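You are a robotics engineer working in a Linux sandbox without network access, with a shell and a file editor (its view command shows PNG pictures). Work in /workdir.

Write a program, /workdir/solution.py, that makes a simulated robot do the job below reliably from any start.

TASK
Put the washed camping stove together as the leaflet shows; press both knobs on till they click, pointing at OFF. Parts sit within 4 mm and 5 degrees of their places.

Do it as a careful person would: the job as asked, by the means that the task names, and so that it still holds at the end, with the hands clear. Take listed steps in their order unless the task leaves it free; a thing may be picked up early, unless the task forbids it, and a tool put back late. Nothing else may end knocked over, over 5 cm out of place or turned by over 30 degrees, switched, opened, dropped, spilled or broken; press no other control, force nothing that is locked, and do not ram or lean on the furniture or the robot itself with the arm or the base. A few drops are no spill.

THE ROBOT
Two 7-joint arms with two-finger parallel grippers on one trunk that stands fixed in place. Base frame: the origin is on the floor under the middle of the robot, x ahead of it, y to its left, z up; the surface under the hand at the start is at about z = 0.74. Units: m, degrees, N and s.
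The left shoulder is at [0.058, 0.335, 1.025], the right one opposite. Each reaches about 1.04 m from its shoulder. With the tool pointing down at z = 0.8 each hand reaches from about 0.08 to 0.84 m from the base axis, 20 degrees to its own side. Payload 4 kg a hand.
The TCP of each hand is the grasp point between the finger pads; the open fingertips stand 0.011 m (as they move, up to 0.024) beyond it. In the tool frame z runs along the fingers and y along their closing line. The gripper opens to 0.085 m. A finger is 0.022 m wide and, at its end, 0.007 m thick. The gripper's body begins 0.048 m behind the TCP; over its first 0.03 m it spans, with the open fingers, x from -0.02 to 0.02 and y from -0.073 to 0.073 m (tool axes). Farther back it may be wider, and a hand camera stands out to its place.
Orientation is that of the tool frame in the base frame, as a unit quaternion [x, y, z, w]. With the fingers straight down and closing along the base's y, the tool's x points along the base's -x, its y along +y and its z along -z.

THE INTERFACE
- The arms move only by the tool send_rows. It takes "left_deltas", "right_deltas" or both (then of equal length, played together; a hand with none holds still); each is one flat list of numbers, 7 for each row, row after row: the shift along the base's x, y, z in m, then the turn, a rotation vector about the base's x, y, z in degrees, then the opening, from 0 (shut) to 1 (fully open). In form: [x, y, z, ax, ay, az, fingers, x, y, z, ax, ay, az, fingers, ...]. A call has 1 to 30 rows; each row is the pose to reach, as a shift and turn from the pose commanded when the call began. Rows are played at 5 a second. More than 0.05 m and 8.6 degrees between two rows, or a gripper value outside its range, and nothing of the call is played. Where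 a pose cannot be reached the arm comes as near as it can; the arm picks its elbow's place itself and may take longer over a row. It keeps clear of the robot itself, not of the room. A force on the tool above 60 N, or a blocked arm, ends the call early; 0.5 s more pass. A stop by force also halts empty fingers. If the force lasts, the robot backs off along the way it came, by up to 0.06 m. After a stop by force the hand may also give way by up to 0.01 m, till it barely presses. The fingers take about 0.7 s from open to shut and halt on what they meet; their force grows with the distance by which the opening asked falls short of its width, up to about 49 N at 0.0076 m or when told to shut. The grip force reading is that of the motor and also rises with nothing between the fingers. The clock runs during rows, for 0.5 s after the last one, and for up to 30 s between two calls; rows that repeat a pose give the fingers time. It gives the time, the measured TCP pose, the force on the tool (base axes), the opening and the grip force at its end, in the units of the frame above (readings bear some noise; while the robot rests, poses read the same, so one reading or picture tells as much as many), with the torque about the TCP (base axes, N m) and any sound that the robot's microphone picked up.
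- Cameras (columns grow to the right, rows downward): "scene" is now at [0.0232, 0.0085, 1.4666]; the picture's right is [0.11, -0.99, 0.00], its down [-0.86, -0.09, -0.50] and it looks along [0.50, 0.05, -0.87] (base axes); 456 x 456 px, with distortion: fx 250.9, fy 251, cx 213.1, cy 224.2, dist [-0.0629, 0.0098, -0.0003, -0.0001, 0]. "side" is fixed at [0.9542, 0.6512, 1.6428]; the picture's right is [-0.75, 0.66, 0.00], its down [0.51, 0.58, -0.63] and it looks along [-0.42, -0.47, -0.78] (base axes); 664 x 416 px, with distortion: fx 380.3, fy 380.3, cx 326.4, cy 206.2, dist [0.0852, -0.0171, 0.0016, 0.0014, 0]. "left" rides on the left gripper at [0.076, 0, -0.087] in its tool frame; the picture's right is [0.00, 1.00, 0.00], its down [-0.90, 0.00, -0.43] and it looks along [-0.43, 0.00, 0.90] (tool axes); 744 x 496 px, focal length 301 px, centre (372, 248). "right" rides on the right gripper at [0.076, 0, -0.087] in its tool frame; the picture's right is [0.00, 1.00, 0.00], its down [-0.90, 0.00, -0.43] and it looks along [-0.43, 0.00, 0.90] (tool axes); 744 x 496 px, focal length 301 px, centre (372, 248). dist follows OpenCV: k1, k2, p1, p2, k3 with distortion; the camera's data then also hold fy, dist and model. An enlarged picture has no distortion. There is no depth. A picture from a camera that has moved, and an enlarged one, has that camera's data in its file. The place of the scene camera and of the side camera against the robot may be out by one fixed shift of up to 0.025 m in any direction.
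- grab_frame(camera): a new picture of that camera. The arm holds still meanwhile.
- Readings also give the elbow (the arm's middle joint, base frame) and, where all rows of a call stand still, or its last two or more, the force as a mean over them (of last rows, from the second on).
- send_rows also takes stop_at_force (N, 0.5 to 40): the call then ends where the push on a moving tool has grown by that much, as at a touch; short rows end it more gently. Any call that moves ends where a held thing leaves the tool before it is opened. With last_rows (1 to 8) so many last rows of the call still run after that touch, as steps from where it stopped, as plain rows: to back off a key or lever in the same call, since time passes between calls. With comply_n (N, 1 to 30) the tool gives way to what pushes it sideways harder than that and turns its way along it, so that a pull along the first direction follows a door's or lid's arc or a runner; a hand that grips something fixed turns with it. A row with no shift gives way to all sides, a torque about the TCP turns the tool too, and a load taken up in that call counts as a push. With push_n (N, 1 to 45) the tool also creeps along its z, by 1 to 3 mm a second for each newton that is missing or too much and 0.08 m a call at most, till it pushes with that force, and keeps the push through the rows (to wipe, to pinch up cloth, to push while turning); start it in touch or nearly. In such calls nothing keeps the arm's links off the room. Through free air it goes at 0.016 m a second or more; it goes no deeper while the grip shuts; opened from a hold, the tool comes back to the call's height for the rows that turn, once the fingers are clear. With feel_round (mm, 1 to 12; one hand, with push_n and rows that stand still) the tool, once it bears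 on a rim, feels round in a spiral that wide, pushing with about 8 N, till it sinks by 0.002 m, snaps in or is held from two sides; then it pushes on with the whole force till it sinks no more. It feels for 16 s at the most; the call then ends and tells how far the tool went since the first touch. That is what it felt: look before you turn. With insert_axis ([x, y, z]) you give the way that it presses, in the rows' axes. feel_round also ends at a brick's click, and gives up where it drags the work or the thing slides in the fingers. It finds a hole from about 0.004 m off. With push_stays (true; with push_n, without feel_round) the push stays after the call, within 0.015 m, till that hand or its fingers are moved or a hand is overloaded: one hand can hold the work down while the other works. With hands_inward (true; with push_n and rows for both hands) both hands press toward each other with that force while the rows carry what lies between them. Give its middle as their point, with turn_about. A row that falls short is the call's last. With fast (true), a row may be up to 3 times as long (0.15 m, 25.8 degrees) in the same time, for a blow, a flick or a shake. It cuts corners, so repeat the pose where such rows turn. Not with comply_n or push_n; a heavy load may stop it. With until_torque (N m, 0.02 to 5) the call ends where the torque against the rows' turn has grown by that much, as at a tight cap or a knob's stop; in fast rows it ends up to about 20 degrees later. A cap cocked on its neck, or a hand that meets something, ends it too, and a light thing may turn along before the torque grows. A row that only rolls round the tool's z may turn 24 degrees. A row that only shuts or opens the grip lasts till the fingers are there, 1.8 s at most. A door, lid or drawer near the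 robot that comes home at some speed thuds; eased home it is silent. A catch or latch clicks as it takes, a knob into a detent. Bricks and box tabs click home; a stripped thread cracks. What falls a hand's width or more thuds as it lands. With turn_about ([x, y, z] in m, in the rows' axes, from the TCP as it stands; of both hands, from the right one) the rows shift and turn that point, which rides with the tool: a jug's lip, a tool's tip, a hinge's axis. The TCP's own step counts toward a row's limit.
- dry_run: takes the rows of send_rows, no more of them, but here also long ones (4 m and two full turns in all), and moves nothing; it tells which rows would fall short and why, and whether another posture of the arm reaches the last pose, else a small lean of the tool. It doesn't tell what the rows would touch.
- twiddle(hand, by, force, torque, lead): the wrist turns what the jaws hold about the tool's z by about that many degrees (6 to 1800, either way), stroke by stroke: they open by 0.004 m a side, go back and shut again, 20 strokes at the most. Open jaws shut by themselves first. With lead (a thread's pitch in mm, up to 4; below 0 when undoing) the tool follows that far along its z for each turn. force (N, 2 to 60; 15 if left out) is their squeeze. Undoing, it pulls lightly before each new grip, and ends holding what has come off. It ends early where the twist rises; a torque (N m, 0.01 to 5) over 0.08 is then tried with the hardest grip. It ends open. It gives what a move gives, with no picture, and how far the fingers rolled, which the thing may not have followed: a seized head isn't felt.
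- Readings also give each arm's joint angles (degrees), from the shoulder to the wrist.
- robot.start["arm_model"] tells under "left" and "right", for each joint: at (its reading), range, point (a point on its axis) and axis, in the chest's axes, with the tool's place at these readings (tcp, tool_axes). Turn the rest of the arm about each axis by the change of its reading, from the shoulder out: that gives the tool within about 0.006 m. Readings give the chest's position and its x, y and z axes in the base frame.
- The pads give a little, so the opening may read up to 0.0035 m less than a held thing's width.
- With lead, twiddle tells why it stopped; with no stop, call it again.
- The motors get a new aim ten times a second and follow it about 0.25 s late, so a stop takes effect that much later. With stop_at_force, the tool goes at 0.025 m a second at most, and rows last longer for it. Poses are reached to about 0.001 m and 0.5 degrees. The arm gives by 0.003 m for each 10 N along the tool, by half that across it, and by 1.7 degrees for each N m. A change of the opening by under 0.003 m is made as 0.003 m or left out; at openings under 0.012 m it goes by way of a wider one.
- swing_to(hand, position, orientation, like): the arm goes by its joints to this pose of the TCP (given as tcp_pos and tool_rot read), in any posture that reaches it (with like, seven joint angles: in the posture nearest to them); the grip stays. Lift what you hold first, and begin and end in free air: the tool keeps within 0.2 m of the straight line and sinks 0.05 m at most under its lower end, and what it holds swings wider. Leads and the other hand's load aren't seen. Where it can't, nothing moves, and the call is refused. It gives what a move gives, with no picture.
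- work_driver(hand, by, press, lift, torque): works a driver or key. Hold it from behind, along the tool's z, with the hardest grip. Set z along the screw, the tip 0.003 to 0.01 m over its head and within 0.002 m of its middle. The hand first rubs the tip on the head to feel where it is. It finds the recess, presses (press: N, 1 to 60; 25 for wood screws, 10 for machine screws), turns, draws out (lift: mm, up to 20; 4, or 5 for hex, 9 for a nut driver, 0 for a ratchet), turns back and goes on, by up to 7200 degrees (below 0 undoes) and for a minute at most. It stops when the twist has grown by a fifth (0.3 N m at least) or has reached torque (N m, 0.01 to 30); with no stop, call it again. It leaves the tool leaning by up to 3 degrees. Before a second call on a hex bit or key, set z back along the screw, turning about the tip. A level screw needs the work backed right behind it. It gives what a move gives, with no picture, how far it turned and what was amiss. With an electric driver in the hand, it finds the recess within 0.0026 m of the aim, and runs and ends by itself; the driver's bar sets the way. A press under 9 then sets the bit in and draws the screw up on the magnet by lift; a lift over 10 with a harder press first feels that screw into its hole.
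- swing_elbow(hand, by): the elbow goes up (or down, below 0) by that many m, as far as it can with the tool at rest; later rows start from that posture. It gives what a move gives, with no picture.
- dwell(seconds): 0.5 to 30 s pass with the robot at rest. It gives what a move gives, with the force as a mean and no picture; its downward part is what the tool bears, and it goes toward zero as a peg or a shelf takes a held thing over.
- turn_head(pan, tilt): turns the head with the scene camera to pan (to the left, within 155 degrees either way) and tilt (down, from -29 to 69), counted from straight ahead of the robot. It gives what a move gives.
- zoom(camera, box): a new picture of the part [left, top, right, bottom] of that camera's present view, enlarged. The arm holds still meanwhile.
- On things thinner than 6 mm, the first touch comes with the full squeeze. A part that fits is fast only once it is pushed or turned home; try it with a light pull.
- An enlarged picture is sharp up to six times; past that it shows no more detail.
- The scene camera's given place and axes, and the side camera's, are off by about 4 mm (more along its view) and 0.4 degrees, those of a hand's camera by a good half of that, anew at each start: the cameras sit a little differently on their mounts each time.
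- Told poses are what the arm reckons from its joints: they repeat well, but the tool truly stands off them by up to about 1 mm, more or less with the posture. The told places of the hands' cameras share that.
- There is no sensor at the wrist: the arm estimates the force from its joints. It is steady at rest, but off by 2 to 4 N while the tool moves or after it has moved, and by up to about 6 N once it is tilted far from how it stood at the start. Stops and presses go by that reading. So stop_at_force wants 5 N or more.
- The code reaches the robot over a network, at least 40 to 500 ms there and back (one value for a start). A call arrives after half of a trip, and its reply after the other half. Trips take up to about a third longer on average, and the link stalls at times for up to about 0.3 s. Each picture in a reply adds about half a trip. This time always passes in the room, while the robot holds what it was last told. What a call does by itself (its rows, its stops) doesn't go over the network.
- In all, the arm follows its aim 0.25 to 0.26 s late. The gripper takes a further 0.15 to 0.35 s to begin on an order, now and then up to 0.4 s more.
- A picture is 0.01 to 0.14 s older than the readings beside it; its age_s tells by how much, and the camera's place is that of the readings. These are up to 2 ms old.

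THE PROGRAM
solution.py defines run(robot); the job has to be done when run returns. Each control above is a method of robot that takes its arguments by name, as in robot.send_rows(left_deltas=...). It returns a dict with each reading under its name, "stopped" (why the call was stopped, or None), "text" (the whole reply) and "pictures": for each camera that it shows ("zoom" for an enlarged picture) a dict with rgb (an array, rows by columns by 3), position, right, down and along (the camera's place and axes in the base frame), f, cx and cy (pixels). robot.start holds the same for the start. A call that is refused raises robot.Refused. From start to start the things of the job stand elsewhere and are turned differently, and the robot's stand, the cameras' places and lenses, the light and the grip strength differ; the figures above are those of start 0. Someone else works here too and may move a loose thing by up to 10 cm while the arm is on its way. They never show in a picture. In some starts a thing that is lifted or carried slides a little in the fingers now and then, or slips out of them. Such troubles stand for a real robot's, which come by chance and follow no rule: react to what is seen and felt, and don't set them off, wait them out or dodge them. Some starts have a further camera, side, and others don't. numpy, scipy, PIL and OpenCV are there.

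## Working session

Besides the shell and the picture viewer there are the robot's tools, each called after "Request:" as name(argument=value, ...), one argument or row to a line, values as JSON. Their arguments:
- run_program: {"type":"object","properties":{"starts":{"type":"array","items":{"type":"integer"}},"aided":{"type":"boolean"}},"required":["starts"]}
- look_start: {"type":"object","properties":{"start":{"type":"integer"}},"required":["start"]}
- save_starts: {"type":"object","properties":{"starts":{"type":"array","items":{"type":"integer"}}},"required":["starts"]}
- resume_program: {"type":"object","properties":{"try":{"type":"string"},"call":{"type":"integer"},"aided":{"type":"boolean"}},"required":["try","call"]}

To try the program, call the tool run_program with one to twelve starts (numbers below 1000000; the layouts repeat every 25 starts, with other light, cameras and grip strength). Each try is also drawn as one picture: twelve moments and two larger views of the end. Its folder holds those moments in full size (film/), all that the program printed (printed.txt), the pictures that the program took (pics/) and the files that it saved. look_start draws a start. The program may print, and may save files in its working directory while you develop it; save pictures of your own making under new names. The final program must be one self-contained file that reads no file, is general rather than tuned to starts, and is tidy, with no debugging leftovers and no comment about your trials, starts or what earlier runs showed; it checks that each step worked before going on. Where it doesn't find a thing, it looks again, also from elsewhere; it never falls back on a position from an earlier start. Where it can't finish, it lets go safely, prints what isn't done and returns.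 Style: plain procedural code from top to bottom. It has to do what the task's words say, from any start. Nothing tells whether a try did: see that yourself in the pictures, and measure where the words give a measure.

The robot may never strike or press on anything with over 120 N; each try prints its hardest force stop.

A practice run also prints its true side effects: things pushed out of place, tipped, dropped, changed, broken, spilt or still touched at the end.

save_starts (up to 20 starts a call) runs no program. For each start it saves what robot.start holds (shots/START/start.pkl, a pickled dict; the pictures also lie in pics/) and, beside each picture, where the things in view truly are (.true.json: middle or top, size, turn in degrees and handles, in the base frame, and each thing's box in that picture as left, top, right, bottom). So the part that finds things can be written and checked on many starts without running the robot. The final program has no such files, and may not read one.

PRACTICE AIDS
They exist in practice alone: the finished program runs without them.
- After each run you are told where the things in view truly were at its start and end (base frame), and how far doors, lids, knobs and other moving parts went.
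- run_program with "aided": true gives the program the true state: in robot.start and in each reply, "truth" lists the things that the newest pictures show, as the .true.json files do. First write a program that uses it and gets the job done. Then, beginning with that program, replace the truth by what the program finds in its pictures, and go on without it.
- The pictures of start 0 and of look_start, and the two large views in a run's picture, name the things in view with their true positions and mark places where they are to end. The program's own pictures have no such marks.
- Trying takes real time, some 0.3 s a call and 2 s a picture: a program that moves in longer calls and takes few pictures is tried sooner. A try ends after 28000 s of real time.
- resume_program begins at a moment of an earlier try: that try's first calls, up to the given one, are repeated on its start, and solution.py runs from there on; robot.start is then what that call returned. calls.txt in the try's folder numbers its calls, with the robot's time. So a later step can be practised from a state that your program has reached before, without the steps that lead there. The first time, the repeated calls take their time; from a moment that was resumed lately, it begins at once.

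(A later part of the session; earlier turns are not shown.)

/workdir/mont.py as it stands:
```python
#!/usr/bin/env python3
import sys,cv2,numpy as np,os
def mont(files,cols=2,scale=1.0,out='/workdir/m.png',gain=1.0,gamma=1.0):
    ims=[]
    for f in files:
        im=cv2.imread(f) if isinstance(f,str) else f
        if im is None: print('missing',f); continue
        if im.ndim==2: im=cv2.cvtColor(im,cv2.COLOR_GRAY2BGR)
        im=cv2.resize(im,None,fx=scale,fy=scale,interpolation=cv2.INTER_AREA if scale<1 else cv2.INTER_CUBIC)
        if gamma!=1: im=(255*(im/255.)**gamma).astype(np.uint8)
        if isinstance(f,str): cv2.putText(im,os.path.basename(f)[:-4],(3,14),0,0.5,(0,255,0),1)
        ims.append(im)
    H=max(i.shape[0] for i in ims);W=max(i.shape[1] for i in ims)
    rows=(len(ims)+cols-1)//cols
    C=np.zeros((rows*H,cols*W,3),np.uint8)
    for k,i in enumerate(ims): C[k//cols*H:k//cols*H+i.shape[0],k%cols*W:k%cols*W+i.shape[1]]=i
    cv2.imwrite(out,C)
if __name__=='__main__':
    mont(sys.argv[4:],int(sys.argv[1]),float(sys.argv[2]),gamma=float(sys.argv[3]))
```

View /workdir/m.png

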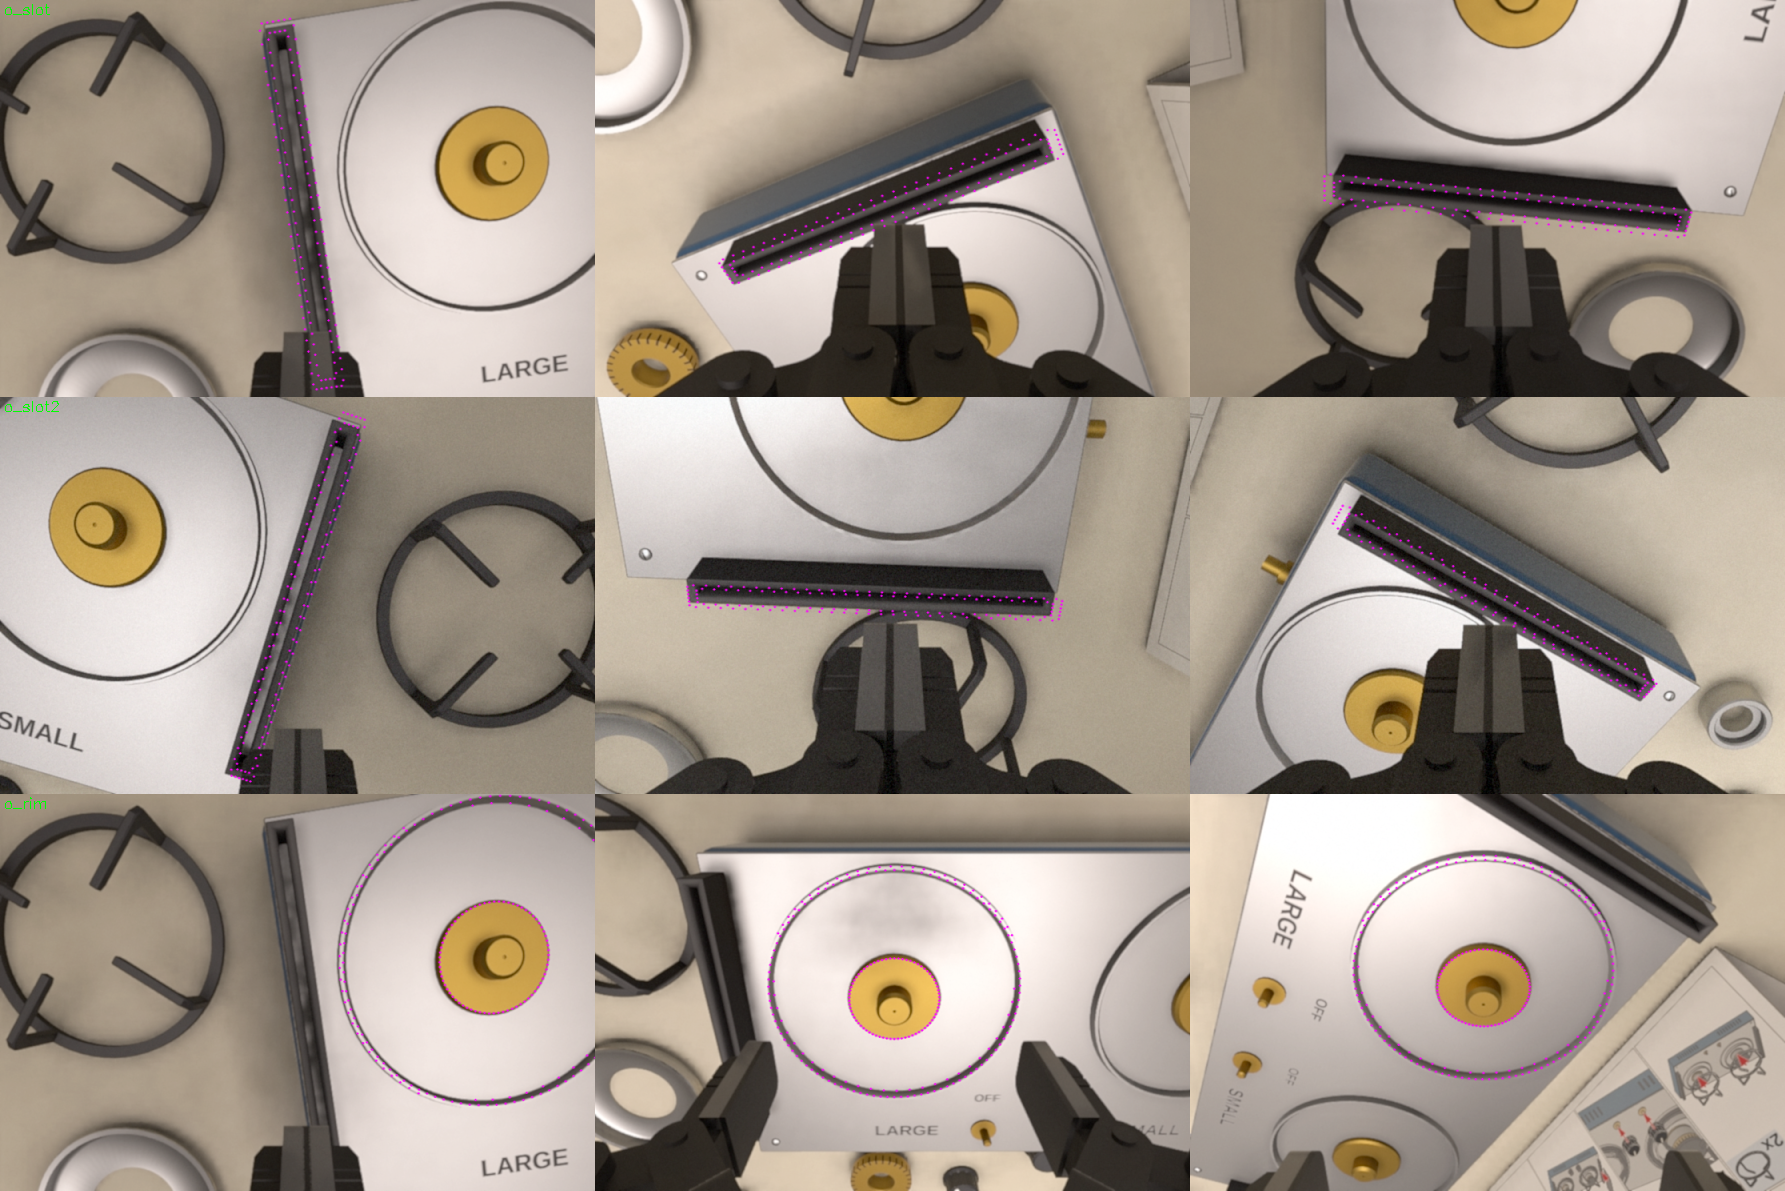

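```bash
cd /workdir && ls && cat lib1.py && cat geo.py && cat truthlib.py
```

```text
ba0.py
cal.pkl
g1.npy
g1.py
g2.py
g3.py
g4.py
g5.py
g6.py
geo.py
lay.py
lib0.py
lib1.py
m.png
m1.png
mont.py
o_bodyL.png
o_bodyS.png
o_capL.png
o_capS.png
o_drip.png
o_flameL.png
o_flameS.png
o_knob.png
o_knob2.png
o_pan.png
o_rim.png
o_shield.png
o_slot.png
o_slot2.png
o_spindle.png
pics
runs
shots
solution.py
start0
truthlib.py
import numpy as np, cv2, pickle, json
from scipy.spatial.transform import Rotation as Rot
class S: pass
SH={'left':np.array([0.06,0.33,1.025]),'right':np.array([0.06,-0.33,1.025])}
def save(n,p,h=None):
    cv2.imwrite(n+'.png',p['rgb'][:,:,::-1])
    d={k:(v.tolist() if hasattr(v,'tolist') else v) for k,v in p.items() if k!='rgb'}
    if h: d.update(hand=h,tcp=list(S.last[h+'_tcp_pos']),quat=list(S.last[h+'_tool_rot']),width=S.last[h+'_grip_width'],joints=list(S.last[h+'_joint angles']))
    json.dump(d,open(n+'.json','w'))
def Rz(a): return Rot.from_euler('z',a,degrees=True)
def tool(yaw=0,lean=0):
    return Rz(yaw)*Rot.from_euler('y',-lean,degrees=True)*Rot.from_quat([1,0,0,0])
def init(robot):
    S.robot=robot; S.last=robot.start
    S.grip={h:min(1,robot.start[h+'_grip_width']/0.085) for h in ('left','right')}
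def pose(h): return np.array(S.last[h+'_tcp_pos']),Rot.from_quat(S.last[h+'_tool_rot'])
def yawof(R):
    y=R.apply([0,1,0]); return np.degrees(np.arctan2(y[0],-y[1]))
def rows(h,L,**kw):
    r=S.robot.send_rows(**{h+'_deltas':[float(x) for l in L for x in l]},**kw); S.last=r
    if r['stopped']: print('STOP',r['stopped'])
    return r
def move(h,pos=None,rot=None,grip=None,step=0.04,astep=8,hold=0,**kw):
    p0,r0=pose(h)
    pos=p0 if pos is None else np.array(pos,float)
    rot=r0 if rot is None else rot
    if grip is not None: S.grip[h]=grip
    for _ in range(8):
        p0,r0=pose(h); y0,y1=yawof(r0),yawof(rot)
        j7=-S.last[h+'_joint angles'][6]*S.robot.start['arm_model'][h]['axis'][6][2]
        if abs(y0)>150 and y0*j7>0: y0-=np.sign(y0)*360
        b0,b1=Rz(-y0)*r0,Rz(-y1)*rot; rv=(b1*b0.inv()).as_rotvec(degrees=True)
        d=pos-p0
        n=int(max(1,np.ceil(np.linalg.norm(d)/step),np.ceil(np.hypot(np.linalg.norm(rv),y1-y0)/astep)))
        m=min(n,30-hold,int(165*n/max(1e-6,np.hypot(np.linalg.norm(rv),y1-y0))))
        L=[]
        for i in list(range(1,m+1))+[m]*hold:
            t=i/n; R=Rz(y0+t*(y1-y0))*Rot.from_rotvec(rv*t,degrees=True)*b0
            L.append(list(d*t)+list((R*r0.inv()).as_rotvec(degrees=True))+[S.grip[h]])
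        r=rows(h,L,**kw)
        if r['stopped'] or m==n:
            e=np.linalg.norm(pose(h)[0]-pos)
            if e>0.003 and not kw: print('SHORT',h,round(e,4),r[h+'_joint angles'],[l for l in r['text'].split('\n') if ' hand ' in l])
            return r
def proj(p,X):
    X=np.asarray(X,float)-p['position']
    z=X@p['along']
    return np.stack([p['cx']+p['f']*(X@p['right'])/z,p['cy']+p['f']*(X@p['down'])/z],-1)
def grab(c): return S.robot.grab_frame(camera=c)['pictures'][c]
def zoomat(c,p,X,rad):
    u=proj(p,X); r=rad*p['f']/((np.array(X)-p['position'])@p['along'])
    H,W=p['rgb'].shape[:2]
    box=[max(0,u[0]-r*W/H),max(0,u[1]-r),min(W,u[0]+r*W/H),min(H,u[1]+r)]
    return S.robot.zoom(camera=c,box=[int(round(b)) for b in box])['pictures']['zoom']
CAM=np.array([0.076,0,-0.087]); ALONG=np.array([-0.43,0,0.903])
def aim(h,X,dist,rot,up=0,**kw):
    a=Rot.from_euler('y',up,degrees=True).apply(ALONG)
    return move(h,np.array(X)-rot.apply(CAM+dist*a),rot,**kw)
def campic(h):
    p,R=pose(h)
    return dict(position=p+R.apply(CAM),right=R.apply([0,1,0]),down=R.apply([-0.903,0,-0.43]),along=R.apply(ALONG),f=300.9,cx=372,cy=248,rgb=np.zeros((496,744,3)))
def zoom(h,X,rad): return zoomat(h,campic(h),X,rad)
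def camto(h,C,rot,**kw): return move(h,np.array(C)-rot.apply(CAM),rot,**kw)
def azim(h,X): return np.degrees(np.arctan2(X[1]-SH[h][1],X[0]-SH[h][0]))
from truthlib import *
from scipy.optimize import least_squares
from scipy.spatial.transform import Rotation as Rot
from scipy.ndimage import map_coordinates
from mont import mont
np.set_printoptions(suppress=True,precision=4,linewidth=200)
CAL0=np.array([-0.00168,0.00106,-0.00607,-0.000235,-0.00108,-0.00595])
def fix(p,c):
    A=np.array([p['right'],p['down'],p['along']]).T
    q=dict(p); q['position']=p['position']+A@c[:3]; B=A@Rot.from_rotvec(c[3:]).as_matrix()
    q['right'],q['down'],q['along']=B.T; return q
def prep(p,s=1.0):
    L=cv2.GaussianBlur(np.log(p['rgb'].astype(np.float32)+25),(0,0),s)
    p['gx']=cv2.Sobel(L,-1,1,0,ksize=3)/8; p['gy']=cv2.Sobel(L,-1,0,1,ksize=3)/8; return p
def samp(im,uv): return cv2.remap(im,uv[...,0].astype(np.float32)-.5,uv[...,1].astype(np.float32)-.5,cv2.INTER_LINEAR)
def search(p,q,P,T,reach):
    u=projd(q,P); t=projd(q,P+1e-4*T)-u; t/=np.linalg.norm(t,axis=1)[:,None]; n=np.c_[-t[:,1],t[:,0]]
    o=np.arange(-reach-1,reach+1.01,.5)
    uv=u[:,None]+o[None,:,None]*n[:,None]
    g=np.linalg.norm(samp(p['gx'],uv)*n[:,0,None,None]+samp(p['gy'],uv)*n[:,1,None,None],axis=2)
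    pk=(g[:,1:-1]>=g[:,:-2])&(g[:,1:-1]>g[:,2:])
    sc=np.where(pk,np.minimum(g[:,1:-1],.08)*np.exp(-(o[1:-1]/reach)**2),0); k=sc.argmax(1)+1; i=np.arange(len(u))
    a,b,c=g[i,k-1],g[i,k],g[i,k+1]; d=o[k]+.25*(a-c)/np.minimum(a-2*b+c,-1e-9)
    w=np.clip((b-.012)/.04,0,1)*(sc.max(1)>0)
    return n,(u*n).sum(1)+np.clip(d,-reach-1,reach+1),w
def circ(c,r,z,n=72,a0=0,a1=360):
    a=np.radians(np.linspace(a0,a1,n,endpoint=False)); 
    return np.c_[c[0]+r*np.cos(a),c[1]+r*np.sin(a),np.full(n,z)],np.c_[-np.sin(a),np.cos(a),np.zeros(n)]
def seg(a,b,n=20):
    a=np.array(a,float);b=np.array(b,float); t=(np.arange(n)+.5)[:,None]/n
    return a+t*(b-a),np.tile((b-a)/np.linalg.norm(b-a),(n,1))
def cat(L): return np.vstack([l[0] for l in L]),np.vstack([l[1] for l in L])
def fit(pics,model,x0,reaches=(8,5,3,2,2),prior=None):
    x=np.array(x0,float)
    for reach in reaches:
        obs=[]
        for i,p in enumerate(pics):
            q,P,T=model(x,i,p); obs.append(search(p,q,P,T,reach))
        def res(y):
            r=[]
            for i,p in enumerate(pics):
                q,P,T=model(y,i,p); n,t,w=obs[i]; r.append(w*((projd(q,P)*n).sum(1)-t))
            if prior is not None: r.append(prior(y))
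            return np.concatenate(r)
        s=least_squares(res,x,loss='cauchy',f_scale=reach/4,x_scale=1e-3); x=s.x
    print('median abs res',np.median(np.abs(s.fun[s.fun!=0])))
    return x
def draw(pics,model,x,cols=2,scale=1.0,out='/workdir/m.png'):
    ims=[]
    for i,p in enumerate(pics):
        q,P,T=model(x,p.get('i',i),p); im=(255*(p['rgb'][:,:,::-1]/255.)**.7).astype(np.uint8).copy()
        for u in projd(q,P):
            if np.all(np.abs(u)<5000): cv2.circle(im,(int((u[0]-.5)*16),int((u[1]-.5)*16)),14,(255,0,255),-1,cv2.LINE_AA,4)
        ims.append(im)
    mont(ims,cols,scale,out)
def near(c,p,half=70):
    a=np.degrees(np.arctan2(*(p['position'][:2]-c[:2])[::-1])); return dict(a0=a-half,a1=a+half,n=28)
def far(c,p,half=70):
    a=180+np.degrees(np.arctan2(*(p['position'][:2]-c[:2])[::-1])); return dict(a0=a-half,a1=a+half,n=28)
import json,glob,numpy as np,pickle
def truth(i):
    out=[]
    for f in sorted(glob.glob(f'/workdir/shots/{i}/pics/*.true.json')):
        for t in json.load(open(f))['things']:
            if not any(o['name']==t['name'] and np.linalg.norm(np.array(o['centre'])-t['centre'])<0.01 for o in out): out.append(t)
    return out
import cv2
def projd(p,X):
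    X=np.asarray(X,float)-p['position']
    z=X@np.array(p['along']); a=X@np.array(p['right'])/z; b=X@np.array(p['down'])/z
    if 'dist' in p:
        k1,k2,p1,p2,k3=p['dist']; r2=a*a+b*b; s=1+k1*r2+k2*r2*r2+k3*r2**3
        a,b=a*s+2*p1*a*b+p2*(r2+2*a*a), b*s+p1*(r2+2*b*b)+2*p2*a*b
    return np.stack([p['cx']+p['f']*a,p['cy']+p.get('fy',p['f'])*b],-1)
def ortho(p,c,z,hx,hy,res):
    xs=c[0]+np.arange(hx,-hx,-res); ys=c[1]+np.arange(hy,-hy,-res)
    X,Y=np.meshgrid(xs,ys,indexing='ij')
    u=projd(p,np.stack([X,Y,np.full_like(X,z)],-1)).astype(np.float32)
    return cv2.remap(p['rgb'],u[...,0]-0.5,u[...,1]-0.5,cv2.INTER_CUBIC)
def loadpic(f):
    p={k:(np.array(v) if isinstance(v,list) else v) for k,v in json.load(open(f[:-4]+'.json')).items()}
    p['rgb']=cv2.imread(f)[:,:,::-1].copy(); return p
def stove(i):
    for j in (i%25,i%25+25):
        try: s=[t for t in truth(j) if t['name']=='camping stove']
        except Exception: continue
        if s: return s[0]['centre']
```

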